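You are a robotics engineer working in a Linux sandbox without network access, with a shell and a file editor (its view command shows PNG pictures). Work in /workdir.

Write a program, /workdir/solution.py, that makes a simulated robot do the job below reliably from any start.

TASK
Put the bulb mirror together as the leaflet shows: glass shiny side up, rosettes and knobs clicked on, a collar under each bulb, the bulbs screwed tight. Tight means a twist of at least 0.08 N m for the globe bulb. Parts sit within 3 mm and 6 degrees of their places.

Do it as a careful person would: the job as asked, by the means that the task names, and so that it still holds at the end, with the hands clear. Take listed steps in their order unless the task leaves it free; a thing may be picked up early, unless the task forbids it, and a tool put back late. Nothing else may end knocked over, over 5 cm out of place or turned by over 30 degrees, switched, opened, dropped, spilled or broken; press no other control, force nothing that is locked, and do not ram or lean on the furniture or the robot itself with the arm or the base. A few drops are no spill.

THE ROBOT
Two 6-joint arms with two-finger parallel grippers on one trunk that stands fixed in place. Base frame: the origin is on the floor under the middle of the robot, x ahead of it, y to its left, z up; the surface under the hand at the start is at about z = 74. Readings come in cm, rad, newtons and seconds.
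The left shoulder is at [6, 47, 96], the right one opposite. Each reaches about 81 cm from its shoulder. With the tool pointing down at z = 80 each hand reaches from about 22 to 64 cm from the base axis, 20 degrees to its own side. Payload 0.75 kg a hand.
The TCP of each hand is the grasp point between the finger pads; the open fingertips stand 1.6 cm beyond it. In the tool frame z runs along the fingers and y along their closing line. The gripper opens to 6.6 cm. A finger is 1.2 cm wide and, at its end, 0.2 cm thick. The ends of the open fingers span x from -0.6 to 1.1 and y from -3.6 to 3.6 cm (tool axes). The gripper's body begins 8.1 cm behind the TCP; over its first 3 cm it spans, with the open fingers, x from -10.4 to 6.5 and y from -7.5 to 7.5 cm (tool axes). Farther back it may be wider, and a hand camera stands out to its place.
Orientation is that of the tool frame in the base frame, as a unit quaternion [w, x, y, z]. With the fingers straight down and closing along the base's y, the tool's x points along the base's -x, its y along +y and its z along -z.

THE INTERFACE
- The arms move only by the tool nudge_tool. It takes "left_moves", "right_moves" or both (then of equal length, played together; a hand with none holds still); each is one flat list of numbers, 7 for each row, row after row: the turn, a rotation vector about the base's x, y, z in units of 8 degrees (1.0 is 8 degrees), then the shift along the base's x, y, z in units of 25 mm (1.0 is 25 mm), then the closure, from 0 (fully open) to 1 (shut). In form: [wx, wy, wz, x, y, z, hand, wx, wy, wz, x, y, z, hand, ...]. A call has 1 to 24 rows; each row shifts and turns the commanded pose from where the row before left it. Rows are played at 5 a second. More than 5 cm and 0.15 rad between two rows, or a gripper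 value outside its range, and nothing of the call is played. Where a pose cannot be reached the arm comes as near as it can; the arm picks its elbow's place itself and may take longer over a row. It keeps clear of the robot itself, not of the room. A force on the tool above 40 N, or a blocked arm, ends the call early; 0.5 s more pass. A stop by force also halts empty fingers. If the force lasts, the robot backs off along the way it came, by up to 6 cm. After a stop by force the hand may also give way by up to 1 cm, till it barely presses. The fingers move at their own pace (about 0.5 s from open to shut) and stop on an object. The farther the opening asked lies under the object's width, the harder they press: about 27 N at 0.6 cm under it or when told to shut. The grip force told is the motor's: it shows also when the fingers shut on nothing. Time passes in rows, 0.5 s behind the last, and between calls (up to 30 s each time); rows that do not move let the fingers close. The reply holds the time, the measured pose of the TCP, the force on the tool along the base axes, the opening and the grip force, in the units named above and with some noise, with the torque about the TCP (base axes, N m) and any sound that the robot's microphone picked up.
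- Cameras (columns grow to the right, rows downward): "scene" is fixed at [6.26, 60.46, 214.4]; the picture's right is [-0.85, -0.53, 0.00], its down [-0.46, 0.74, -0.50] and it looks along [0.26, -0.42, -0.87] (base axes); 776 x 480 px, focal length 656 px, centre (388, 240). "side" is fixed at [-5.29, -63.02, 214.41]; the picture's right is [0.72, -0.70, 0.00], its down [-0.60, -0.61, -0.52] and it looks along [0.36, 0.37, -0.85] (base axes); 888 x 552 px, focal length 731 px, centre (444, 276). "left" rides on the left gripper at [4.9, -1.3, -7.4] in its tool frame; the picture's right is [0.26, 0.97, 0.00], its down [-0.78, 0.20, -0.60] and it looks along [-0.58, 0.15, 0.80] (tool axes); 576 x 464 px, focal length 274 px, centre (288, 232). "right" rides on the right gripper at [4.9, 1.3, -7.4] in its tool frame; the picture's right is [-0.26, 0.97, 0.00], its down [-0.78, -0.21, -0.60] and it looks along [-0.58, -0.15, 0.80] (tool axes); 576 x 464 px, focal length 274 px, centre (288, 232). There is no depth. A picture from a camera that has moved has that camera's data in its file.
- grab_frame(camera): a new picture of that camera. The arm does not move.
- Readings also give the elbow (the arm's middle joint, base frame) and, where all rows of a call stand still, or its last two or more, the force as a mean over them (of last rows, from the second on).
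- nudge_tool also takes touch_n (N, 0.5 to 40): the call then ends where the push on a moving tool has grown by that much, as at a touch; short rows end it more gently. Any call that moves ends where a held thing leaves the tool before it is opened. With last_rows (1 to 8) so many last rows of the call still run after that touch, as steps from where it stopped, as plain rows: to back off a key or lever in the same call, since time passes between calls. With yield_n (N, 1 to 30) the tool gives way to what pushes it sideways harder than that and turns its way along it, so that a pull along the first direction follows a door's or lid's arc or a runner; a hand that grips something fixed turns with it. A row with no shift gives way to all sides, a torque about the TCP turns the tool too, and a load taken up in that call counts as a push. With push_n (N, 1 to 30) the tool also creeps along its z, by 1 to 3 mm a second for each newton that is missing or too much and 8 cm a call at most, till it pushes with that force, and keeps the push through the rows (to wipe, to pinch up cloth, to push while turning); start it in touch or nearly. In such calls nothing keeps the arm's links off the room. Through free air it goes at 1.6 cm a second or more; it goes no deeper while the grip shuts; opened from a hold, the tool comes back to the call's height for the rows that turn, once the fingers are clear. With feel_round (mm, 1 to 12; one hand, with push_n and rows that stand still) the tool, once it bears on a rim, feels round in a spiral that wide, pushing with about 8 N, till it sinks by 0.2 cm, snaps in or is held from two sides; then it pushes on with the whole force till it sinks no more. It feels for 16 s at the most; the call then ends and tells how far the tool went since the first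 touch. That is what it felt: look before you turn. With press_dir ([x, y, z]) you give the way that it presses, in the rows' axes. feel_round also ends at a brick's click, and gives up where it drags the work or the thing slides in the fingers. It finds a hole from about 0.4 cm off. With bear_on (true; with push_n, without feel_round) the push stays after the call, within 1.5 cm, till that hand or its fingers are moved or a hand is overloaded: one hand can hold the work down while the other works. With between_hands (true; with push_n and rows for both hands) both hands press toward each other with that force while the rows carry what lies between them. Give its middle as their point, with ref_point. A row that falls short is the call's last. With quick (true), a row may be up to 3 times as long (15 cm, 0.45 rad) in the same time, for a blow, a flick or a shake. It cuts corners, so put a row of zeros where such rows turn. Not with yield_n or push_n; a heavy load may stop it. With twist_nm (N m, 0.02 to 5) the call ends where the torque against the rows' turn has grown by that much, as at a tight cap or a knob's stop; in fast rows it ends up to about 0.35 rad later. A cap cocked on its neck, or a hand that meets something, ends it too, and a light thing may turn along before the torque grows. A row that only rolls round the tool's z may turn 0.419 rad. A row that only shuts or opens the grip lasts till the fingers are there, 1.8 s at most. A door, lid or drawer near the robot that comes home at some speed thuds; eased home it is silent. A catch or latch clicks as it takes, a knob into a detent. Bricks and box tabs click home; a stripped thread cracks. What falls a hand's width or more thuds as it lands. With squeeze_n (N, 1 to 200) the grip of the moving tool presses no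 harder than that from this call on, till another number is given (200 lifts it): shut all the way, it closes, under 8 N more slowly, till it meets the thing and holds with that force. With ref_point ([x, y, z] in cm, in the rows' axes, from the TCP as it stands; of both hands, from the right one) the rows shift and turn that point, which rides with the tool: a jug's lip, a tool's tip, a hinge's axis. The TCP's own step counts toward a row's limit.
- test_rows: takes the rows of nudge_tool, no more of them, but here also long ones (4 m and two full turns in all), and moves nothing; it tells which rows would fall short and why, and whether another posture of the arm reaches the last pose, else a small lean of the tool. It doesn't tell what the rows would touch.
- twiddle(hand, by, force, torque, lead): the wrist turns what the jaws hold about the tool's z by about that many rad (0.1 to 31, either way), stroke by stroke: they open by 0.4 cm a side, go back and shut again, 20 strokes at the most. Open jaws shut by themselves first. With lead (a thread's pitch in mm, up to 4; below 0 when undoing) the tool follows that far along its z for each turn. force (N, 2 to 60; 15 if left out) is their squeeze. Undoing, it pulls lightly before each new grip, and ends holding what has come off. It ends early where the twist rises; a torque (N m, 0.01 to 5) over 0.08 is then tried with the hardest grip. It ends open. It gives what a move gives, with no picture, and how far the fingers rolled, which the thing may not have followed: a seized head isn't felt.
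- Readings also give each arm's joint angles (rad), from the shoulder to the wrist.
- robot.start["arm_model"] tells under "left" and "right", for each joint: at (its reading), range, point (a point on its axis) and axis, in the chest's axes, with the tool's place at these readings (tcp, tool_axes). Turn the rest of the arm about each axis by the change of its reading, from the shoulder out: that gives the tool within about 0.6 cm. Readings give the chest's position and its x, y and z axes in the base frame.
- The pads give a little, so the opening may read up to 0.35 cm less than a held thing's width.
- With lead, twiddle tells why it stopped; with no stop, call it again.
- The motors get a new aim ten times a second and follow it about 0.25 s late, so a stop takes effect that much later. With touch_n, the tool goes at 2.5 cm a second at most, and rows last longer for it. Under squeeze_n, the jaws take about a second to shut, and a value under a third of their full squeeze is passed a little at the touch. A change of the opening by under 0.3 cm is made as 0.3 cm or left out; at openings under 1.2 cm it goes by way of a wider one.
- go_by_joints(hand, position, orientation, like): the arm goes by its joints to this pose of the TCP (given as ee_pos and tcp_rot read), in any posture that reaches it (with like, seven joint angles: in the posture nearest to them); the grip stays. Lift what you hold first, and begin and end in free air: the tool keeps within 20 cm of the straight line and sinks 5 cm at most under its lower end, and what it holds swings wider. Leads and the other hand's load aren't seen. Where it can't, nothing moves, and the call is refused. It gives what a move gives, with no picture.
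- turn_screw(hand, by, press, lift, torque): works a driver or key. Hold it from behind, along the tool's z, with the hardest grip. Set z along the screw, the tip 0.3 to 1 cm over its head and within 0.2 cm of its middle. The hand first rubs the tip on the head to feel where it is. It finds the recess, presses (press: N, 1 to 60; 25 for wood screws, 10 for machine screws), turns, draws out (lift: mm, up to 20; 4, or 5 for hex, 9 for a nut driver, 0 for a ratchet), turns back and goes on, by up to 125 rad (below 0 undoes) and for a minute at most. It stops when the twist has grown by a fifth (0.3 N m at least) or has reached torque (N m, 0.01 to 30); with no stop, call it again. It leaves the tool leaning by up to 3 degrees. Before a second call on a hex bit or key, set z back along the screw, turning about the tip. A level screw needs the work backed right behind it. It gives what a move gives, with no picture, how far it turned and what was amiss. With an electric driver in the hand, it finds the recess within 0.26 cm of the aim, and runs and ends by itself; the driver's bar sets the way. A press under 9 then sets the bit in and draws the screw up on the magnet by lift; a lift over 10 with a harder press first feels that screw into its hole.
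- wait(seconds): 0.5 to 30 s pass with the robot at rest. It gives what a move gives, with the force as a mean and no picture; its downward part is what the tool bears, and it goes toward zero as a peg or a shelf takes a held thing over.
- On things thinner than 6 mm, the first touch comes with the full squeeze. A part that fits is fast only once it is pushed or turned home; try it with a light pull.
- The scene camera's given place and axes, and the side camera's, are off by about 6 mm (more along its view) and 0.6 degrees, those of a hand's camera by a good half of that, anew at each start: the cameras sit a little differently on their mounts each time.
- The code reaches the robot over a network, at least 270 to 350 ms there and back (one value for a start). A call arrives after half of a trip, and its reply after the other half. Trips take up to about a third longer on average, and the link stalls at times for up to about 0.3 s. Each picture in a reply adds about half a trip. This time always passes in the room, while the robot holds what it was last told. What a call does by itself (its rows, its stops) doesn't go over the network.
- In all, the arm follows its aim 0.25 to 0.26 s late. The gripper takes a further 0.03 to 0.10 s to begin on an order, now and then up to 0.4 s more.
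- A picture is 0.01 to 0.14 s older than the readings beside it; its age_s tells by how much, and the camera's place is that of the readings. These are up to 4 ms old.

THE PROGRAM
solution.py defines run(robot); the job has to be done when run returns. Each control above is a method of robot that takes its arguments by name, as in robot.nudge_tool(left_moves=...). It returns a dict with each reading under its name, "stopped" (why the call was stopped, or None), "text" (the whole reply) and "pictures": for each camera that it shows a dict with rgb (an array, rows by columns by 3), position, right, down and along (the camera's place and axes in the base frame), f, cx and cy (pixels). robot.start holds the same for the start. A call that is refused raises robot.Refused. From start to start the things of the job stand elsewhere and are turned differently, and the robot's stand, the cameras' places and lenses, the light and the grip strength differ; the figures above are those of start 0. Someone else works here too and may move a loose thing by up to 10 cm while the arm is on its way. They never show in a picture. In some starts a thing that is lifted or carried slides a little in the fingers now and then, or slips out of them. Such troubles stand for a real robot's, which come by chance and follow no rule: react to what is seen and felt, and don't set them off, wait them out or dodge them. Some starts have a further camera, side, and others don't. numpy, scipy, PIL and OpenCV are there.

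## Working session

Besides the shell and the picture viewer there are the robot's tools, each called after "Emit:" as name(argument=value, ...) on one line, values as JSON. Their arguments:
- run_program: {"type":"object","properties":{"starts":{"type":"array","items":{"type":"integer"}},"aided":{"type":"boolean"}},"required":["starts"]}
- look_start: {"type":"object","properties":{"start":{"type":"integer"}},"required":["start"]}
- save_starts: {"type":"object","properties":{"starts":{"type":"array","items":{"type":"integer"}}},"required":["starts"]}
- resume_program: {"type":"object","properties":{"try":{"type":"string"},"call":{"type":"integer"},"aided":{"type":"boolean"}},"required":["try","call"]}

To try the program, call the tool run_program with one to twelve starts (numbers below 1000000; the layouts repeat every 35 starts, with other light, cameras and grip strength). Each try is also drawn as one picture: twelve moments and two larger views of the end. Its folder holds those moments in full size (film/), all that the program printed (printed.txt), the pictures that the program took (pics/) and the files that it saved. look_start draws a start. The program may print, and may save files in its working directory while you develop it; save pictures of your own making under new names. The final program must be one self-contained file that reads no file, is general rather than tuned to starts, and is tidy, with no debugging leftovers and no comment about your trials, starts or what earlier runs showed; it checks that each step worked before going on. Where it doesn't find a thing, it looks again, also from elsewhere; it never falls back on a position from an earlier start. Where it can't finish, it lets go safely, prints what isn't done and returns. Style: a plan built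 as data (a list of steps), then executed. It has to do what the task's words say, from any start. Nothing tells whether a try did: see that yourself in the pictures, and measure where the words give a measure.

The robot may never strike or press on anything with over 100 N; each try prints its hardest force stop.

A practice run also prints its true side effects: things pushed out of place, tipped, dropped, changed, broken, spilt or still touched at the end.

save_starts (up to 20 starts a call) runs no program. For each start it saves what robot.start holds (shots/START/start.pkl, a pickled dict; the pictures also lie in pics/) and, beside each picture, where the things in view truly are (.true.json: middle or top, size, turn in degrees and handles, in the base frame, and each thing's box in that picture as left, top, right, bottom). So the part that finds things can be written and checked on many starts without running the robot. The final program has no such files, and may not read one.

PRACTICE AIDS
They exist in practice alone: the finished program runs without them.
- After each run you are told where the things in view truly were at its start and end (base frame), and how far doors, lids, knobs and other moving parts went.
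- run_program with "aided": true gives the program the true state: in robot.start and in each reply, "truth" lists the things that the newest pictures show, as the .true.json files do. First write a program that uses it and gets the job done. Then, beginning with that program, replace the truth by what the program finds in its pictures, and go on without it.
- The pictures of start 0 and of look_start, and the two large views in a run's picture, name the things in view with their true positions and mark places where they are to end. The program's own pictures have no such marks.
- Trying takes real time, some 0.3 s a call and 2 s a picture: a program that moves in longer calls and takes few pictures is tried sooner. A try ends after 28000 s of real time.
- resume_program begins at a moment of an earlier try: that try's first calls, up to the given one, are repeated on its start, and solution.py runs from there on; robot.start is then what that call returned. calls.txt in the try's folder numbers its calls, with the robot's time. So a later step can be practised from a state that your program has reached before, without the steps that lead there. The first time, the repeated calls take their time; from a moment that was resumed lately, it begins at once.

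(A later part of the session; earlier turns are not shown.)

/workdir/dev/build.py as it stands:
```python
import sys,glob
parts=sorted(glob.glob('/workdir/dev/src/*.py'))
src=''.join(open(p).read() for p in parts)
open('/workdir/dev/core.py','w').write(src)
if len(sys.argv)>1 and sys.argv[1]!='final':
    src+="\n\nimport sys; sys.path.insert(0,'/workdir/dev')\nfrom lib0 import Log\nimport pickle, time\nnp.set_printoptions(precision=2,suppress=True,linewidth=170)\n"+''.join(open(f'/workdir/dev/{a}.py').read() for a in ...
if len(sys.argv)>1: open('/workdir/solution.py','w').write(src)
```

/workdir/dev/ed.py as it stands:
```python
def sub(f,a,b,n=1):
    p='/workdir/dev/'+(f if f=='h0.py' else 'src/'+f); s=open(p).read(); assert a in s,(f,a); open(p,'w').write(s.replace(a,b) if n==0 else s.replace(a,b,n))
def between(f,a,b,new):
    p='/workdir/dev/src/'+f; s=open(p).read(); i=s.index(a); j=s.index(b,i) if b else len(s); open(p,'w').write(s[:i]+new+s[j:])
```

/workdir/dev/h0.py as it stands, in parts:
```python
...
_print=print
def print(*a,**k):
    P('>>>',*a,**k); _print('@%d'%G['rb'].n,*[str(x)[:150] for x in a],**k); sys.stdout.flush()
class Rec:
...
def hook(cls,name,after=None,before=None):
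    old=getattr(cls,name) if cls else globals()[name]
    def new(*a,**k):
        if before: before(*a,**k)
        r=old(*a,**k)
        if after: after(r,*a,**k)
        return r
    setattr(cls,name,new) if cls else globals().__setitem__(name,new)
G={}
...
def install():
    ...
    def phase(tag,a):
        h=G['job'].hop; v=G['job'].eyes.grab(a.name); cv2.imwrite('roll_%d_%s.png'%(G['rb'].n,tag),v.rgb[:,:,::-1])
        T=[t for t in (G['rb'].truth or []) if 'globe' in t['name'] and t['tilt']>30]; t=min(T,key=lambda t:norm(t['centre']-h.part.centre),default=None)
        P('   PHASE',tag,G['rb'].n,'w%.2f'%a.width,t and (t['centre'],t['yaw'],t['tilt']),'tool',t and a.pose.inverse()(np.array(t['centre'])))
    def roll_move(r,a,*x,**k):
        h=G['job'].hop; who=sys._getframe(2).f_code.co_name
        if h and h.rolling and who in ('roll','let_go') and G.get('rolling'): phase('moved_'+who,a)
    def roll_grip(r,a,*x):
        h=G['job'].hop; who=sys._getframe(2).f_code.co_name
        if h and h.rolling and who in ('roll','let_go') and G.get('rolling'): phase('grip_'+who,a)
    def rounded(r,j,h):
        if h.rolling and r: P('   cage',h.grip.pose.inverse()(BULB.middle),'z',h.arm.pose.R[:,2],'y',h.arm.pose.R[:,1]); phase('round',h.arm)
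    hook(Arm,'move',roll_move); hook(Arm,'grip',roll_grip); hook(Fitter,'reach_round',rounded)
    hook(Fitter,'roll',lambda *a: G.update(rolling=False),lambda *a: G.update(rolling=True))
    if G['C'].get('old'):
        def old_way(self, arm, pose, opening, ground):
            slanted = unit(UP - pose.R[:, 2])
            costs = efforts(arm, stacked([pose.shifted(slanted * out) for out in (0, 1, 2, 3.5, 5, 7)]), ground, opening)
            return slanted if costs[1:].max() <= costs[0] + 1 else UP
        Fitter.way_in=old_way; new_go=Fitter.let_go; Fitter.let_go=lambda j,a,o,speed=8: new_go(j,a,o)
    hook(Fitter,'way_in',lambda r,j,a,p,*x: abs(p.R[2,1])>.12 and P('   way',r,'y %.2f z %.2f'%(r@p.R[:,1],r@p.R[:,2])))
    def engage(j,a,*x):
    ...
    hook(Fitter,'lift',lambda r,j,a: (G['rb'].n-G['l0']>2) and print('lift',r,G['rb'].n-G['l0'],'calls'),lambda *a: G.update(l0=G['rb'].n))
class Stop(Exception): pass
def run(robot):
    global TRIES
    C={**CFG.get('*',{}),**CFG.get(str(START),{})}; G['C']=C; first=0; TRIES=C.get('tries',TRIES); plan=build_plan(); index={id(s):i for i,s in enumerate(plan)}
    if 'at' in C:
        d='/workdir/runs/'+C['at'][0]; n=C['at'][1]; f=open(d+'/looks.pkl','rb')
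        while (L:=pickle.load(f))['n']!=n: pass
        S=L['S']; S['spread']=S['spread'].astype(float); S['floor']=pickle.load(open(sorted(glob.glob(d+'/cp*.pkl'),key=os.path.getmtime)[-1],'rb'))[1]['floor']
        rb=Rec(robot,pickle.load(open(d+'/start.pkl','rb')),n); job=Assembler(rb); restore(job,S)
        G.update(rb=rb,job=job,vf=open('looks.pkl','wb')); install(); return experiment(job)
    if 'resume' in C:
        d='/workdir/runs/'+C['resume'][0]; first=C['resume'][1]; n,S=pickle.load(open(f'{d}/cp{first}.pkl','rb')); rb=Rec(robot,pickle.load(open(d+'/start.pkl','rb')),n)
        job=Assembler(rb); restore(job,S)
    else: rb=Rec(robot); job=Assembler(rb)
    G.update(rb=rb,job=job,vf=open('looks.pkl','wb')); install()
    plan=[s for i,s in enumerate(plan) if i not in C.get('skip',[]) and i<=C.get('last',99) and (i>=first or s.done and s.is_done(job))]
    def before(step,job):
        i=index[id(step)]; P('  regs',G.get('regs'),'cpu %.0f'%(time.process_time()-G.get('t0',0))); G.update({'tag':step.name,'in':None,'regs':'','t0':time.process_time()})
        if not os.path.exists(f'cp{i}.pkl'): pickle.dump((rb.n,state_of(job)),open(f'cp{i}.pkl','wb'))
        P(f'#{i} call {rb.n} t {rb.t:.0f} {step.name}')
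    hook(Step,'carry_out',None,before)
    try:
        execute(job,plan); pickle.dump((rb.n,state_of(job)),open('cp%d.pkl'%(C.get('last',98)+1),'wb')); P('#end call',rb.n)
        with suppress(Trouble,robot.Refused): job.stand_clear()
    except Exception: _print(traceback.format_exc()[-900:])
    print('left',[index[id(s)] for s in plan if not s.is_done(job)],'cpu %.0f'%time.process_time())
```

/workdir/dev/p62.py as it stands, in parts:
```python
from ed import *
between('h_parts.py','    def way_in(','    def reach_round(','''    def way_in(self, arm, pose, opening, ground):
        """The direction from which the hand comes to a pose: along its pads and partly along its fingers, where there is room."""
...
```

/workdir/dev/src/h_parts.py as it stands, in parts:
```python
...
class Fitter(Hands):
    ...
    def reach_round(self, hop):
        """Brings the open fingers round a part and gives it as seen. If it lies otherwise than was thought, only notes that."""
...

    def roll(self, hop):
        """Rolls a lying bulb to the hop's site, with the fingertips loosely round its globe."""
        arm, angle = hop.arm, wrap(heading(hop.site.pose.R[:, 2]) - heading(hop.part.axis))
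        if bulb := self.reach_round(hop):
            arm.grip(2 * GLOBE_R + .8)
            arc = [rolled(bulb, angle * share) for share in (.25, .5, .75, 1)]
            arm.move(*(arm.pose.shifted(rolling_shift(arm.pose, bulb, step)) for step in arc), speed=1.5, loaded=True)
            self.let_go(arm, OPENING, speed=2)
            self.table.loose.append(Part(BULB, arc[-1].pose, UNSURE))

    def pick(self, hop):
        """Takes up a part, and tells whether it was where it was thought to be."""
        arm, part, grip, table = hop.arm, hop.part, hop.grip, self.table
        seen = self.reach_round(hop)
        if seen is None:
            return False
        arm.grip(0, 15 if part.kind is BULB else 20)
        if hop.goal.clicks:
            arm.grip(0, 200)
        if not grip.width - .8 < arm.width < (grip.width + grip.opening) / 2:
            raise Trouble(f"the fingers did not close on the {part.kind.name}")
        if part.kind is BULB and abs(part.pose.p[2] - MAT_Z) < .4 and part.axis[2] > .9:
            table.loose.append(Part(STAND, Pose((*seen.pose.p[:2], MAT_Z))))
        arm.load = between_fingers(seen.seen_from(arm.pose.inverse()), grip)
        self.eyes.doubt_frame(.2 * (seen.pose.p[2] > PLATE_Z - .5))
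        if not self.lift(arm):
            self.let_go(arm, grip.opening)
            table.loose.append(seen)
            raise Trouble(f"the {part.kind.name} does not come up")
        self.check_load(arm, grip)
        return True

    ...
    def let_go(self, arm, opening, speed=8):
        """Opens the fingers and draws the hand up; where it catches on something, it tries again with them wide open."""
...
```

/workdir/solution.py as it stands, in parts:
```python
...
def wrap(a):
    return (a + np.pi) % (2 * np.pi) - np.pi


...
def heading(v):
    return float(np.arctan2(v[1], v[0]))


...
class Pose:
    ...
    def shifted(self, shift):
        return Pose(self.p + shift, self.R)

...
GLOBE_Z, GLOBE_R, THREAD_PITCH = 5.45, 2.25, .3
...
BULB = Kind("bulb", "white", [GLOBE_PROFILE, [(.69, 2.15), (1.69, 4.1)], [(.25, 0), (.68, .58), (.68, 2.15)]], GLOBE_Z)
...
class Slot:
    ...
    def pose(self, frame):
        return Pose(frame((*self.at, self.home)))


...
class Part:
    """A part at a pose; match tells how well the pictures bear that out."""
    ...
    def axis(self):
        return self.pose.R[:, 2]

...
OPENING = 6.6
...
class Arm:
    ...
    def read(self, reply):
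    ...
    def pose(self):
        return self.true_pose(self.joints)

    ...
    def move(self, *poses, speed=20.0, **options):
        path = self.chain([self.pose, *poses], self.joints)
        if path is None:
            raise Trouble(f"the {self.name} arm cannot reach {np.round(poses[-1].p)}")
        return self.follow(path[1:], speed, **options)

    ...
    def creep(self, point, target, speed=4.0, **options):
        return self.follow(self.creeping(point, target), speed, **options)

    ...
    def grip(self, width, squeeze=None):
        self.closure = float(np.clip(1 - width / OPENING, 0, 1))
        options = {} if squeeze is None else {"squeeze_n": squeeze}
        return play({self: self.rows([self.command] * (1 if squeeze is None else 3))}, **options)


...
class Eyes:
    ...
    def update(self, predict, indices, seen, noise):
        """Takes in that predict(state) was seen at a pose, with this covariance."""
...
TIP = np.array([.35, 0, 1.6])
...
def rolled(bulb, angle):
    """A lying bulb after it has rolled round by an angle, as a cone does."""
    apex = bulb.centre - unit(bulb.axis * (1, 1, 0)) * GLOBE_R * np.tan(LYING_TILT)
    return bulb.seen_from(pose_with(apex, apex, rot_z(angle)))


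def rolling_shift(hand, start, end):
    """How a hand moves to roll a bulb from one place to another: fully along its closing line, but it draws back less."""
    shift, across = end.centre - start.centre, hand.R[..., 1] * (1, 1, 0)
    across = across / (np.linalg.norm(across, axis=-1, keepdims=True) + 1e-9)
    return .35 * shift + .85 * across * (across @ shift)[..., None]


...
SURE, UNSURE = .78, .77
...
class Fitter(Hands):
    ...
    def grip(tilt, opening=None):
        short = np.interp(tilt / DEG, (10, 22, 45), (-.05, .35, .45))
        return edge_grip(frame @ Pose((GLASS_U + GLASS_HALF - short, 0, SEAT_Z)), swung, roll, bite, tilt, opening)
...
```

```bash
cd /workdir; for f in runs/056_start{274,309,344,379,414,449,484,519,283,318,291,326}/detail.txt; do echo == $f; awk '/ roll a/{p=1;c=0} p{print} p&&/^  hop/{c++; if(c>1 && !/ roll a/)p=0}' $f | grep -E "hop|PHASE|cage|way|closer|>>>|search" | cut -c1-170; done
```

```text
== runs/056_start274/detail.txt
  hop right [ 76.4 -27.8  76.5] t71 a108 m0.83 lean -48 tw 45 open 6.6 -> [ 77.4 -33.1  74.6] cost 14.0 roll a138 @350
   way [-0.4   0.02  0.92] y 0.24 z -0.92
   cage [ 0.35 -0.35  2.  ] z [ 0.73 -0.05 -0.68] y [0.46 0.77 0.44]
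   PHASE round 356 w6.60 ([77.1, -29.9, 75.7], -73.0, 71) tool [-1.03 -2.2   3.15]
   PHASE grip_roll 358 w5.29 ([77.1, -29.9, 75.7], -73.0, 71) tool [-1.09 -2.28  3.08]
   PHASE moved_roll 360 w5.29 ([77.0, -30.6, 75.7], -106.0, 71) tool [-0.63 -0.07  4.64]
   way [-0.41  0.02  0.91] y 0.25 z -0.91
   PHASE grip_let_go 363 w6.60 ([77.0, -30.6, 75.7], -106.0, 71) tool [-0.44 -0.11  4.67]
   PHASE moved_let_go 365 w6.60 ([77.0, -30.6, 75.7], -106.0, 71) tool [ 1.48 -1.43  9.17]
  closer bulb [ 73.5 -29.3  76.5] t71 a138 m0.77 -> [ 75.8 -28.5  76.6] t71 a117 m0.82
  hop right [ 75.8 -28.5  76.6] t71 a117 m0.82 lean -40 tw 35 open 6.6 -> [ 77.5 -33.5  74.8] cost 11.0 roll a147 @369
   way [-0.4   0.06  0.91] y 0.22 z -0.91
   cage [ 0.35 -0.29  1.5 ] z [ 0.73 -0.12 -0.67] y [0.5  0.77 0.41]
   PHASE round 374 w6.60 ([77.0, -30.6, 75.7], -106.0, 71) tool [-1.19 -1.87  2.91]
   PHASE grip_roll 376 w5.29 ([77.0, -30.6, 75.7], -106.0, 71) tool [-1.11 -1.91  2.9 ]
   PHASE moved_roll 378 w5.29 ([76.4, -32.4, 75.7], -111.0, 71) tool [-0.88 -0.51  4.23]
   way [-0.4   0.07  0.91] y 0.22 z -0.91
   PHASE grip_let_go 381 w6.60 ([76.4, -32.5, 75.7], -111.0, 71) tool [-0.68 -0.69  4.34]
   PHASE moved_let_go 383 w6.60 ([76.4, -32.5, 75.7], -111.0, 71) tool [ 1.41 -1.97  8.86]
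  closer bulb [ 73.5 -30.5  76.5] t71 a146 m0.77 -> [ 75.  -30.4  76.6] t71 a130 m0.90
  hop right [ 75.  -30.4  76.6] t71 a130 m0.90 lean 48 tw -10 open 5.2 -> [44.  -5.7 78.4] cost 11.1 @387
== runs/056_start309/detail.txt
  hop right [ 76.5 -27.9  76.4] t71 a107 m0.80 lean -48 tw 45 open 6.6 -> [ 77.4 -33.2  74.6] cost 15.3 roll a137 @349
   way [-0.39  0.03  0.92] y 0.23 z -0.92
   cage [ 0.35 -0.35  2.  ] z [ 0.72 -0.05 -0.69] y [0.46 0.78 0.42]
   PHASE round 354 w6.59 ([77.1, -29.9, 75.7], -73.0, 71) tool [-1.18 -2.14  3.01]
   PHASE grip_roll 356 w5.29 ([77.1, -29.9, 75.7], -73.0, 71) tool [-1.09 -2.21  2.97]
   PHASE moved_roll 358 w5.29 ([76.7, -31.1, 75.7], -118.0, 71) tool [-0.72 -0.59  4.32]
   way [-0.4   0.02  0.92] y 0.24 z -0.92
   PHASE grip_let_go 361 w6.59 ([76.7, -31.2, 75.7], -118.0, 71) tool [-0.51 -0.89  4.37]
   PHASE moved_let_go 363 w6.59 ([76.7, -31.2, 75.7], -118.0, 71) tool [ 1.6  -2.39  8.84]
  closer bulb [ 73.7 -29.4  76.4] t71 a138 m0.77 -> [ 75.8 -29.   76.4] t71 a118 m0.80
  hop right [ 75.8 -29.   76.4] t71 a118 m0.80 lean 56 tw -25 open 6.6 -> [ 77.7 -34.   74.7] cost 12.7 roll a148 @367
   way [-0.35 -0.02  0.94] y -0.29 z -0.94
   cage [0.35 0.21 1.5 ] z [ 0.65  0.03 -0.76] y [-0.59 -0.61 -0.53]
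   PHASE round 372 w6.59 ([76.7, -31.2, 75.7], -118.0, 71) tool [2.16 1.61 2.62]
   PHASE grip_roll 374 w5.29 ([76.7, -31.2, 75.7], -118.0, 71) tool [1.93 1.69 2.58]
   PHASE moved_roll 376 w5.29 ([76.0, -32.1, 75.7], -129.0, 71) tool [ 1.27 -0.07  4.32]
   way [-0.36 -0.02  0.93] y -0.29 z -0.93
   PHASE grip_let_go 379 w6.59 ([76.0, -32.1, 75.7], -129.0, 71) tool [1.21 0.   4.35]
   PHASE moved_let_go 381 w6.59 ([76.0, -32.1, 75.7], -129.0, 71) tool [-0.23  1.55  9.05]
  closer bulb [ 73.5 -31.4  76.6] t71 a148 m0.77 -> [ 74.9 -30.2  76.6] t71 a128 m0.85
  hop right [ 74.9 -30.2  76.6] t71 a128 m0.85 lean 48 tw -15 open 6.6 -> [ 44.5 -24.3  75.3] cost 11.0 @385
== runs/056_start344/detail.txt
  hop right [ 76.4 -28.   76.4] t71 a108 m0.83 lean -48 tw 45 open 6.6 -> [ 77.4 -33.2  74.6] cost 14.6 roll a138 @360
   way [-0.39  0.02  0.92] y 0.24 z -0.92
   cage [ 0.35 -0.35  2.  ] z [ 0.72 -0.05 -0.69] y [0.46 0.77 0.44]
   PHASE round 365 w6.60 ([77.1, -29.9, 75.7], -73.0, 71) tool [-0.99 -2.13  3.06]
   PHASE grip_roll 367 w5.31 ([77.1, -29.9, 75.7], -73.0, 71) tool [-1.   -2.08  2.96]
   PHASE moved_roll 369 w5.31 ([76.7, -31.1, 75.7], -118.0, 71) tool [-0.72 -0.41  4.3 ]
   way [-0.4   0.03  0.92] y 0.24 z -0.92
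   PHASE grip_let_go 372 w6.60 ([76.7, -31.1, 75.7], -119.0, 71) tool [-0.39 -0.75  4.36]
   PHASE moved_let_go 374 w6.60 ([76.7, -31.1, 75.7], -119.0, 71) tool [ 1.59 -1.98  8.82]
  closer bulb [ 73.7 -29.5  76.5] t71 a138 m0.77 -> [ 75.7 -29.   76.5] t71 a119 m0.85
  hop right [ 75.7 -29.   76.5] t71 a119 m0.85 lean -32 tw 35 open 6.6 -> [ 77.6 -34.   74.8] cost 13.7 roll a149 @378
   way [-0.4   0.1   0.91] y 0.17 z -0.91
   cage [ 0.35 -0.29  2.  ] z [ 0.74 -0.18 -0.65] y [0.47 0.83 0.3 ]
   PHASE round 383 w6.60 ([76.7, -31.1, 75.7], -119.0, 71) tool [-0.67 -1.94  3.49]
   PHASE grip_roll 385 w5.31 ([76.7, -31.1, 75.7], -119.0, 71) tool [-0.63 -1.85  3.42]
   PHASE moved_roll 387 w5.31 ([76.0, -33.0, 75.7], -127.0, 71) tool [-0.51 -0.48  4.37]
   way [-0.41  0.1   0.91] y 0.17 z -0.91
   PHASE grip_let_go 390 w6.60 ([76.0, -33.1, 75.7], -127.0, 71) tool [-0.19 -0.81  4.44]
   PHASE moved_let_go 392 w6.60 ([76.0, -33.1, 75.7], -127.0, 71) tool [ 2.07 -1.76  8.89]
  closer bulb [ 73.4 -31.3  76.4] t71 a148 m0.77 -> [ 74.6 -31.1  76.7] t71 a133 m0.85
  hop right [ 74.6 -31.1  76.7] t71 a133 m0.85 lean 48 tw -10 open 5.2 -> [43.9 -5.7 78.4] cost 11.2 @396
== runs/056_start379/detail.txt
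  hop right [ 76.4 -27.9  76.4] t70 a108 m0.83 lean 56 tw -35 open 6.6 -> [ 77.2 -33.4  74.6] cost 14.2 roll a153 @354
   way [-0.39  0.01  0.92] y -0.30 z -0.92
   cage [0.35 0.29 1.5 ] z [ 0.72 -0.02 -0.69] y [-0.56 -0.61 -0.57]
   PHASE round 361 w6.59 ([77.1, -29.9, 75.7], -73.0, 71) tool [1.7  1.93 2.81]
   PHASE grip_roll 363 w5.27 ([77.1, -29.9, 75.7], -73.0, 71) tool [2.2  1.69 2.72]
   PHASE moved_roll 365 w5.29 ([77.3, -30.6, 75.7], -119.0, 71) tool [ 1.5  -2.81  5.67]
   way [-0.39  0.02  0.92] y -0.31 z -0.92
   PHASE grip_let_go 368 w6.59 ([77.3, -30.6, 75.7], -119.0, 71) tool [ 1.12 -2.79  5.7 ]
   PHASE moved_let_go 370 w6.59 ([77.3, -30.6, 75.7], -119.0, 71) tool [ 0.14 -1.26 10.15]
  closer bulb [ 72.5 -31.   76.6] t70 a153 m0.77 -> None
>>> set the bulb at (-6.0, 14.8): no bulb is within reach
  closer bulb [ 66.1 -15.4  80.3] m0.69 -> [ 66.1 -15.5  80.3] m0.78
  search bulb ['[ 76.2 -28.5  76.5] t71 a123 m0.86', '[ 66.1 -15.5  80.3] m0.78']
  hop right [ 66.1 -15.5  80.3] m0.78 lean 32 tw 0 open 5.7 -> [43.9 -5.6 78.4] cost 4.0 @406
  hop right [ 76.2 -28.5  76.5] t71 a123 m0.86 lean 48 tw -25 open 6.6 -> [ 78.6 -33.3  74.7] cost 10.1 roll a153 @454
   way [-0.36  0.01  0.93] y -0.25 z -0.93
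   cage [0.35 0.21 2.  ] z [ 0.67 -0.03 -0.74] y [-0.55 -0.69 -0.47]
   PHASE round 461 w6.59 ([77.3, -30.6, 75.7], -119.0, 71) tool [1.93 1.46 3.38]
   PHASE grip_roll 463 w5.29 ([77.3, -30.6, 75.7], -119.0, 71) tool [1.69 1.68 3.38]
   PHASE moved_roll 465 w5.29 ([77.2, -30.7, 75.7], -122.0, 71) tool [ 0.48 -1.29  5.02]
   way [-0.38  0.01  0.93] y -0.27 z -0.93
   PHASE grip_let_go 468 w6.59 ([77.2, -30.7, 75.7], -122.0, 71) tool [ 0.46 -1.05  5.07]
   PHASE moved_let_go 470 w6.59 ([77.2, -30.7, 75.7], -122.0, 71) tool [-1.39  0.53  9.62]
  closer bulb [ 74.  -31.1  76.6] t71 a153 m0.77 -> None
>>> set the bulb at (-6.0, -14.8): no bulb is within reach
  search bulb ['[ 76.2 -28.6  76.4] t71 a125 m0.83']
  hop right [ 76.2 -28.6  76.4] t71 a125 m0.83 lean -40 tw 25 open 6.6 -> [ 78.7 -33.4  74.6] cost 11.1 roll a155 @502
   way [-0.42  0.05  0.91] y 0.27 z -0.91
   cage [ 0.35 -0.21  2.  ] z [ 0.75 -0.09 -0.65] y [0.51 0.7  0.5 ]
   PHASE round 508 w6.59 ([77.2, -30.7, 75.7], -122.0, 71) tool [-1.27 -1.46  3.33]
   PHASE grip_roll 510 w5.29 ([77.2, -30.7, 75.7], -122.0, 71) tool [-1.15 -1.43  3.29]
   PHASE moved_roll 512 w5.29 ([76.2, -32.6, 75.7], -126.0, 71) tool [-0.47 -0.23  4.29]
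   way [-0.42  0.05  0.9 ] y 0.28 z -0.90
   PHASE grip_let_go 515 w6.59 ([76.2, -32.6, 75.7], -126.0, 71) tool [-0.13 -0.53  4.35]
   PHASE moved_let_go 517 w6.59 ([76.2, -32.6, 75.7], -126.0, 71) tool [ 1.89 -2.14  8.75]
  closer bulb [ 74.  -31.1  76.3] t71 a155 m0.77 -> [ 74.7 -30.7  76.5] t67 a157 m0.96
  hop right [ 74.7 -30.7  76.5] t67 a157 m0.96 lean 32 tw 0 open 5.2 -> goal cost 7.3 @521
== runs/056_start414/detail.txt
  hop right [ 76.4 -27.9  76.4] t71 a108 m0.82 lean -48 tw 45 open 6.6 -> [ 77.4 -33.2  74.7] cost 14.3 roll a138 @352
   way [-0.52 -0.16  0.84] y -0.00 z -0.95
   cage [ 0.35 -0.35  2.  ] z [ 0.73 -0.04 -0.69] y [0.45 0.78 0.43]
   PHASE round 358 w6.57 ([77.1, -29.9, 75.7], -73.0, 71) tool [-1.09 -2.23  3.05]
   PHASE grip_roll 360 w5.27 ([77.1, -29.9, 75.7], -73.0, 71) tool [-1.03 -2.19  3.03]
   PHASE moved_roll 362 w5.27 ([76.9, -30.7, 75.7], -109.0, 71) tool [-0.69 -0.06  4.68]
   way [-0.53 -0.17  0.83] y -0.00 z -0.94
   PHASE grip_let_go 365 w6.57 ([76.9, -30.7, 75.7], -109.0, 71) tool [-0.51 -0.11  4.67]
   PHASE moved_let_go 367 w6.57 ([76.9, -30.7, 75.7], -109.0, 71) tool [ 1.62 -0.4   9.36]
  closer bulb [ 73.6 -29.4  76.4] t71 a138 m0.77 -> [ 75.7 -28.5  76.6] t71 a117 m0.85
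  hop right [ 75.7 -28.5  76.6] t71 a117 m0.85 lean -64 tw 5 open 6.6 -> [ 77.4 -33.9  74.9] cost 11.8 roll a162 @371
   way [-0.59 -0.14  0.8 ] y 0.00 z -1.00
   cage [ 0.35 -0.04  2.  ] z [ 0.6   0.09 -0.8 ] y [0.76 0.26 0.6 ]
   PHASE round 376 w6.57 ([76.9, -30.7, 75.7], -109.0, 71) tool [-2.03 -0.34  3.02]
   PHASE grip_roll 378 w5.27 ([76.9, -30.7, 75.7], -109.0, 71) tool [-1.94 -0.37  3.  ]
   PHASE moved_roll 380 w5.27 ([76.4, -31.1, 75.7], -95.0, 71) tool [-0.86  3.    5.72]
   way [-0.58 -0.13  0.8 ] y -0.00 z -1.00
   PHASE grip_let_go 383 w6.57 ([76.4, -31.1, 75.7], -95.0, 71) tool [-0.73  3.13  5.72]
   PHASE moved_let_go 385 w6.57 ([76.4, -31.1, 75.7], -95.0, 71) tool [-0.25  2.61 10.81]
  closer bulb [ 72.7 -32.2  76.6] t71 a162 m0.77 -> None
>>> set the bulb at (-6.0, 14.8): no bulb is within reach
  closer bulb [ 66.5 -15.2  80.3] m0.67 -> [ 66.5 -15.2  80.3] m0.78
  search bulb ['[ 75.5 -29.   76.4] t71 a121 m0.81', '[ 66.5 -15.2  80.3] m0.78']
  hop right [ 66.5 -15.2  80.3] m0.78 lean 40 tw 0 open 5.7 -> [43.9 -5.8 78.4] cost 4.1 @421
== runs/056_start449/detail.txt
  hop right [ 76.4 -28.   76.4] t71 a107 m0.82 lean -48 tw 45 open 6.6 -> [ 77.3 -33.3  74.6] cost 14.9 roll a137 @351
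   way [-0.52 -0.16  0.84] y 0.00 z -0.95
   cage [ 0.35 -0.35  2.  ] z [ 0.72 -0.05 -0.69] y [0.46 0.78 0.43]
   PHASE round 357 w6.60 ([77.1, -29.9, 75.7], -73.0, 71) tool [-0.95 -2.19  3.02]
   PHASE grip_roll 359 w5.29 ([77.8, -29.7, 75.7], -24.0, 71) tool [-1.21 -1.88  3.48]
   PHASE moved_roll 361 w5.29 ([77.7, -29.9, 75.7], -26.0, 71) tool [-0.56  0.89  5.  ]
   way [-0.52 -0.17  0.84] y 0.00 z -0.95
   PHASE grip_let_go 364 w6.60 ([77.7, -29.9, 75.7], -26.0, 71) tool [-0.53  0.8   5.05]
   PHASE moved_let_go 366 w6.60 ([77.7, -29.9, 75.7], -26.0, 71) tool [1.43 0.42 9.76]
  closer bulb [ 73.6 -29.5  76.4] t71 a138 m0.77 -> None
>>> set the bulb at (-6.0, 14.8): no bulb is within reach
  closer bulb [ 66.8 -15.1  80.3] m0.66 -> [ 66.5 -15.3  80.3] m0.78
  search bulb ['[ 77.2 -27.7  76.6] t70 a102 m0.84', '[ 66.5 -15.3  80.3] m0.78']
  hop right [ 66.5 -15.3  80.3] m0.78 lean 40 tw 0 open 5.7 -> [44.1 -5.9 78.4] cost 4.1 @402
  hop right [ 77.2 -27.7  76.6] t70 a102 m0.84 lean -64 tw 45 open 6.6 -> [ 77.6 -33.   74.7] cost 12.6 roll a132 @450
   way [-0.59 -0.26  0.76] y 0.00 z -0.97
   cage [ 0.35 -0.35  1.5 ] z [ 0.74  0.05 -0.67] y [0.48 0.65 0.59]
   PHASE round 456 w6.58 ([77.7, -29.9, 75.7], -26.0, 71) tool [-1.19 -2.1   2.16]
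   PHASE grip_roll 458 w5.29 ([80.1, -30.0, 75.7], -11.0, 71) tool [-2.47 -0.98  3.91]
   PHASE moved_roll 460 w5.29 ([80.1, -30.0, 75.7], -11.0, 71) tool [-1.62  1.58  5.87]
   way [0. 0. 1.] y 0.59 z -0.67
   PHASE grip_let_go 463 w6.58 ([80.1, -30.0, 75.7], -11.0, 71) tool [-1.32  1.09  6.  ]
   PHASE moved_let_go 465 w6.58 ([80.1, -30.0, 75.7], -11.0, 71) tool [ 0.91 -1.83  9.26]
  closer bulb [ 74.2 -29.1  76.5] t70 a131 m0.77 -> None
>>> set the bulb at (-6.0, -14.8): no bulb is within reach
  closer bulb [ 80.4 -27.8  76.3] t70 a75 m0.77 -> [ 80.1 -27.7  76.5] t69 a80 m0.78
  search bulb ['[ 80.1 -27.7  76.5] t69 a80 m0.78']
>>> set the bulb at (-6.0, -14.8): no bulb is within reach
  closer bulb [ 80.4 -27.8  76.4] t69 a76 m0.78 -> [ 80.  -27.7  76.5] t69 a81 m0.78
  search bulb ['[ 80.  -27.7  76.5] t69 a81 m0.78']
>>> set the bulb at (-6.0, -14.8): no bulb is within reach
>>> left [31] cpu 319
== runs/056_start484/detail.txt
  hop right [ 76.4 -27.8  76.5] t71 a109 m0.80 lean 56 tw -35 open 6.6 -> [ 77.2 -33.4  74.7] cost 13.5 roll a154 @373
   way [-0.59 -0.19  0.79] y 0.00 z -0.97
   cage [0.35 0.29 1.5 ] z [ 0.72 -0.   -0.69] y [-0.54 -0.62 -0.57]
   PHASE round 380 w6.60 ([77.1, -29.9, 75.7], -73.0, 71) tool [1.86 2.06 2.84]
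   PHASE grip_roll 382 w5.30 ([80.0, -29.9, 75.7], -12.0, 71) tool [3.16 0.31 4.94]
   PHASE moved_roll 384 w5.30 ([80.2, -30.0, 75.7], -12.0, 71) tool [ 1.96 -4.6   8.03]
   way [0. 0. 1.] y -0.57 z -0.69
   PHASE grip_let_go 387 w6.60 ([80.2, -30.0, 75.7], -12.0, 71) tool [ 2.   -4.71  8.  ]
   PHASE moved_let_go 389 w6.60 ([80.2, -30.0, 75.7], -12.0, 71) tool [-0.19 -1.93 11.46]
  closer bulb [ 72.6 -30.9  76.7] t70 a153 m0.77 -> None
>>> set the bulb at (-6.0, 14.8): no bulb is within reach
  closer bulb [ 80.  -27.5  76.8] t67 a78 m0.75 -> [ 80.  -27.5  76.6] t67 a82 m0.78
  closer bulb [ 66.7 -15.   80.3] m0.66 -> [ 66.4 -15.2  80.3] m0.78
  search bulb ['[ 80.  -27.5  76.6] t67 a82 m0.78', '[ 66.4 -15.2  80.3] m0.78']
  hop right [ 66.4 -15.2  80.3] m0.78 lean 40 tw 0 open 5.7 -> [44.1 -5.6 78.4] cost 4.1 @429
== runs/056_start519/detail.txt
  hop right [ 76.4 -27.9  76.4] t71 a108 m0.81 lean -48 tw 45 open 6.6 -> [ 77.4 -33.2  74.7] cost 14.3 roll a138 @370
   way [-0.52 -0.16  0.84] y 0.00 z -0.94
   cage [ 0.35 -0.35  2.  ] z [ 0.73 -0.05 -0.69] y [0.46 0.78 0.43]
   PHASE round 375 w6.60 ([77.1, -29.9, 75.7], -73.0, 71) tool [-1.05 -2.05  2.99]
   PHASE grip_roll 377 w5.29 ([77.1, -29.9, 75.7], -73.0, 71) tool [-1.12 -2.12  3.  ]
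   PHASE moved_roll 379 w5.29 ([76.8, -30.8, 75.7], -114.0, 71) tool [-0.93 -0.17  4.57]
   way [-0.52 -0.16  0.84] y 0.00 z -0.94
   PHASE grip_let_go 382 w6.60 ([76.8, -30.8, 75.7], -114.0, 71) tool [-0.52 -0.28  4.65]
   PHASE moved_let_go 384 w6.60 ([76.8, -30.8, 75.7], -114.0, 71) tool [ 1.26 -0.45  9.23]
  closer bulb [ 73.7 -29.4  76.4] t71 a138 m0.77 -> [ 75.6 -28.6  76.7] t72 a118 m0.82
  hop right [ 75.6 -28.6  76.7] t72 a118 m0.82 lean -40 tw 35 open 6.6 -> [ 77.5 -33.7  74.9] cost 11.3 roll a148 @388
   way [-0.54 -0.13  0.83] y -0.00 z -0.93
   cage [ 0.35 -0.29  1.05] z [ 0.75 -0.1  -0.66] y [0.48 0.77 0.42]
   PHASE round 394 w6.60 ([76.8, -30.8, 75.7], -114.0, 71) tool [-1.02 -1.9   2.38]
   PHASE grip_roll 396 w5.29 ([76.8, -30.8, 75.7], -114.0, 71) tool [-0.99 -1.91  2.38]
   PHASE moved_roll 398 w5.29 ([75.2, -32.9, 75.7], -125.0, 71) tool [-0.37 -0.91  3.03]
   way [0. 0. 1.] y 0.42 z -0.65
   PHASE grip_let_go 401 w6.60 ([75.1, -33.0, 75.7], -124.0, 71) tool [-0.41 -0.85  2.95]
   PHASE moved_let_go 403 w6.60 ([75.1, -33.0, 75.7], -124.0, 71) tool [ 2.91 -3.14  6.24]
  closer bulb [ 73.5 -30.9  76.4] t71 a148 m0.77 -> [ 73.9 -30.9  76.6] t71 a130 m0.88
  hop right [ 73.9 -30.9  76.6] t71 a130 m0.88 lean 48 tw -15 open 6.6 -> [ 44.5 -24.3  75.3] cost 11.8 @407
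== runs/056_start283/detail.txt
  hop right [ 70.5 -13.2  76.9] t71 a159 m0.86 lean -40 tw 25 open 6.6 -> [ 75.2 -15.7  75.2] cost 6.9 roll a-171 @399
   way [-0.37 -0.39  0.85] y 0.00 z -0.95
  closer bulb [ 71.  -12.8  76.5] t71 a158 m0.77 -> [ 71.1 -12.8  76.4] t71 a158 m0.81
  hop right [ 71.1 -12.8  76.4] t71 a158 m0.81 lean -40 tw 25 open 6.6 -> [ 76.1 -16.1  74.7] cost 11.0 roll a-142 @405
   way [-0.37 -0.37  0.86] y 0.00 z -0.95
   cage [ 0.35 -0.21  2.  ] z [ 0.65  0.29 -0.71] y [0.04 0.91 0.41]
   PHASE round 410 w6.59 ([72.1, -12.8, 75.7], -22.0, 71) tool [-0.06 -0.32  3.12]
   PHASE grip_roll 412 w5.29 ([72.1, -12.8, 75.7], -22.0, 71) tool [-0.03 -0.38  3.11]
   PHASE moved_roll 415 w5.29 ([73.0, -17.6, 75.7], -85.0, 71) tool [0.3  1.96 4.56]
   way [-0.37 -0.37  0.85] y 0.00 z -0.94
   PHASE grip_let_go 418 w6.59 ([73.0, -17.6, 75.7], -85.0, 71) tool [0.38 1.98 4.56]
   PHASE moved_let_go 420 w6.59 ([73.0, -17.6, 75.7], -85.0, 71) tool [2.13 1.62 9.24]
  closer bulb [ 72.  -19.3  76.4] t71 a-142 m0.77 -> [ 72.  -18.8  76.4] t70 a-153 m0.99
  hop right [ 72.  -18.8  76.4] t70 a-153 m0.99 lean -24 tw 15 open 6.6 -> [ 36.6 -27.   75.3] cost 11.7 @424
== runs/056_start318/detail.txt
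  hop right [ 70.3 -13.3  77. ] t71 a161 m0.86 lean -40 tw 25 open 6.6 -> [ 75.2 -15.7  75.2] cost 8.2 roll a-169 @436
   way [-0.36 -0.42  0.83] y 0.00 z -0.95
  closer bulb [ 70.8 -13.   76.6] t71 a159 m0.77 -> [ 70.9 -13.1  76.6] t72 a159 m0.80
  hop right [ 70.9 -13.1  76.6] t72 a159 m0.80 lean -40 tw 25 open 6.6 -> [ 75.6 -15.6  74.9] cost 10.5 roll a-171 @442
   way [-0.37 -0.38  0.85] y 0.00 z -0.94
   cage [ 0.35 -0.21  2.  ] z [ 0.65  0.3  -0.7 ] y [0.03 0.91 0.41]
   PHASE round 447 w6.59 ([72.1, -12.9, 75.7], -22.0, 71) tool [-0.21 -0.32  3.21]
   PHASE grip_roll 449 w5.29 ([72.1, -12.9, 75.7], -22.0, 71) tool [-0.21 -0.45  3.16]
   PHASE moved_roll 451 w5.29 ([72.2, -14.9, 75.7], -78.0, 71) tool [0.4  1.07 4.11]
   way [-0.37 -0.37  0.85] y -0.00 z -0.95
   PHASE grip_let_go 454 w6.59 ([72.3, -14.9, 75.7], -79.0, 71) tool [0.32 1.17 4.21]
   PHASE moved_let_go 456 w6.59 ([72.3, -14.9, 75.7], -79.0, 71) tool [2.05 0.87 8.99]
  closer bulb [ 70.6 -16.3  76.5] t72 a-171 m0.77 -> [ 70.9 -15.6  76.6] t71 a179 m0.87
  hop right [ 70.9 -15.6  76.6] t71 a179 m0.87 lean -40 tw 15 open 6.6 -> [ 39.8 -33.   75.3] cost 10.4 @460
== runs/056_start291/detail.txt
  hop right [ 76.2 -31.   76.5] t71 a137 m0.84 lean -40 tw 35 open 6.6 -> [ 79.6 -35.2  74.7] cost 11.3 roll a167 @247
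   way [-0.37 -0.19  0.91] y 0.00 z -0.95
   cage [ 0.35 -0.29  1.05] z [ 0.64  0.09 -0.76] y [0.2  0.94 0.28]
   PHASE round 252 w6.57 ([77.2, -31.8, 75.7], -44.0, 71) tool [-0.25 -1.21  2.24]
   PHASE grip_roll 254 w5.28 ([77.2, -31.8, 75.7], -43.0, 71) tool [-0.24 -1.24  2.23]
   PHASE moved_roll 256 w5.28 ([76.1, -34.1, 75.7], -99.0, 71) tool [ 0.5  -0.16  2.41]
   way [-0.38 -0.19  0.91] y 0.00 z -0.95
   PHASE grip_let_go 259 w6.57 ([76.1, -34.1, 75.7], -100.0, 71) tool [ 0.65 -0.22  2.48]
   PHASE moved_let_go 261 w6.57 ([76.1, -34.1, 75.7], -100.0, 71) tool [ 2.44 -0.42  7.26]
  closer bulb [ 74.5 -33.8  76.5] t71 a166 m0.77 -> [ 74.8 -33.5  76.5] t71 a150 m0.87
  hop right [ 74.8 -33.5  76.5] t71 a150 m0.87 lean 48 tw -10 open 5.2 -> [ 46.  -10.8  78.4] cost 10.0 @265
  hop right [ 74.9 -21.7  76.4] t76 a-20 m0.78 lean 112 tw -15 open 6.6 -> [ 69.5 -20.4  75.1] cost 13.9 roll a-50 @315
   way [-0.36 -0.24  0.9 ] y 0.00 z -0.94
   cage [0.35 0.13 2.  ] z [ 0.67  0.21 -0.72] y [-0.05  0.97  0.24]
   PHASE round 321 w6.57 ([73.5, -20.9, 75.7], 162.0, 71) tool [1.92 0.68 1.7 ]
   PHASE grip_roll 323 w5.25 ([73.5, -20.9, 75.7], 162.0, 71) tool [2.01 0.66 1.68]
   PHASE moved_roll 325 w5.25 ([73.0, -23.1, 75.7], -148.0, 71) tool [2.47 1.48 1.99]
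   way [-0.36 -0.24  0.9 ] y 0.00 z -0.93
   PHASE grip_let_go 328 w6.57 ([73.0, -23.1, 75.7], -148.0, 71) tool [2.65 1.55 2.01]
   PHASE moved_let_go 330 w6.57 ([73.0, -23.1, 75.7], -148.0, 71) tool [4.78 1.33 6.7 ]
  closer bulb [ 73.1 -24.4  76.4] t74 a-47 m0.77 -> [ 74.2 -24.2  76.5] t66 a-43 m0.78
  hop right [ 74.2 -24.2  76.5] t66 a-43 m0.78 lean -88 tw 15 open 6.6 -> [ 58.7 -24.5  75.3] cost 12.3 @334
== runs/056_start326/detail.txt
  hop right [ 76.2 -31.   76.3] t71 a136 m0.84 lean -40 tw 25 open 6.6 -> [ 79.6 -35.2  74.6] cost 12.1 roll a166 @241
   way [-0.45 -0.18  0.87] y 0.00 z -0.95
   cage [ 0.35 -0.21  1.05] z [ 0.69  0.02 -0.73] y [0.38 0.85 0.38]
   PHASE round 246 w6.61 ([77.2, -31.8, 75.7], -44.0, 71) tool [-0.33 -0.9   2.32]
   PHASE grip_roll 248 w5.29 ([77.2, -31.8, 75.7], -44.0, 71) tool [-0.26 -0.81  2.28]
   PHASE moved_roll 250 w5.29 ([75.9, -34.2, 75.7], -96.0, 71) tool [0.44 0.16 2.7 ]
   way [-0.46 -0.18  0.87] y -0.00 z -0.95
   PHASE grip_let_go 253 w6.61 ([75.9, -34.2, 75.7], -96.0, 71) tool [0.51 0.14 2.69]
   PHASE moved_let_go 255 w6.61 ([75.9, -34.2, 75.7], -96.0, 71) tool [ 2.35 -0.13  7.43]
  closer bulb [ 74.6 -33.9  76.4] t71 a166 m0.77 -> [ 74.6 -33.7  76.5] t71 a153 m0.91
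  hop right [ 74.6 -33.7  76.5] t71 a153 m0.91 lean 40 tw 0 open 5.2 -> [ 46.6 -11.   78.4] cost 9.3 @259
```

```bash
cd /workdir/dev; cp src_bak10/*.py src/; cat > p63.py <<'E'
from ed import *
between('h_parts.py','    def roll(','    def pick(','''    def roll(self, hop):
        """Rolls a lying bulb to the hop's site. The fingertips close loosely round its globe, the leading one well clear of it."""
        arm, angle = hop.arm, wrap(heading(hop.site.pose.R[:, 2]) - heading(hop.part.axis))
        if bulb := self.reach_round(hop):
            arc = [rolled(bulb, angle * share) for share in (.25, .5, .75, 1)]
            across = arm.pose.R[:, 1]
            aside = across @ (bulb.centre - arm.pose.p) + .3 * np.sign(across @ (arc[0].centre - bulb.centre))
            arm.creep(TIP, arm.pose(TIP) + across * aside, speed=1.5, loaded=True)
            arm.grip(2 * GLOBE_R + 1, 5)
            arm.move(*(arm.pose.shifted(rolling_shift(arm.pose, bulb, step)) for step in arc), speed=1.5, loaded=True)
            self.let_go(arm, OPENING)
            self.table.loose.append(Part(BULB, arc[-2].pose, UNSURE))

''')
sub('h0.py',"hook(Arm,'move',roll_move);","hook(Arm,'move',roll_move); hook(Arm,'creep',roll_move);")
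sub('h0.py',"who in ('roll','let_go') and G.get('rolling'): phase('moved_'","who in ('roll',) and G.get('rolling'): phase('moved_'")
sub('h0.py',"who in ('roll','let_go') and G.get('rolling'): phase('grip_'","who in ('roll',) and G.get('rolling'): phase('grip_'")
sub('h0.py',"lambda *a: G.update(rolling=True))","""lambda *a: G.update(rolling=True,rolled=True))
    def picked(r,j,h):
        if r and G.get('rolled') and h.part.axis[2]<.6 and G['C'].get('stop'): raise Stop()
    hook(Fitter,'pick',picked)""")
sub('h0.py',"class Stop(Exception)","class Stop(BaseException)")
sub('h0.py',"    except Exception: _print(traceback","    except Stop: print('far bulb picked')\n    except Exception: _print(traceback")
E
PYTHONPATH=. python3 p63.py; cat > cfg.json <<'E'
{"*": {"tries": 3, "skip": [4, 5, 6, 7, 8, 9, 10, 11, 12, 13, 14, 15, 16, 17, 18, 19, 20, 22, 24, 26, 28, 30, 32], "last": 32, "stop": 1}}
E
python3 build.py h0; python3 -c "import ast;ast.parse(open('/workdir/solution.py').read())"; diff -r src src_bak10
```

```text
diff -r src/h_parts.py src_bak10/h_parts.py
135c135
<         """Rolls a lying bulb to the hop's site. The fingertips close loosely round its globe, the leading one well clear of it."""
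---
>         """Rolls a lying bulb to the hop's site, with the fingertips loosely round its globe."""
137a138
>             arm.grip(2 * GLOBE_R + .8)
139,142d139
<             across = arm.pose.R[:, 1]
<             aside = across @ (bulb.centre - arm.pose.p) + .3 * np.sign(across @ (arc[0].centre - bulb.centre))
<             arm.creep(TIP, arm.pose(TIP) + across * aside, speed=1.5, loaded=True)
<             arm.grip(2 * GLOBE_R + 1, 5)
145c142
<             self.table.loose.append(Part(BULB, arc[-2].pose, UNSURE))
---
>             self.table.loose.append(Part(BULB, arc[-1].pose, UNSURE))
```

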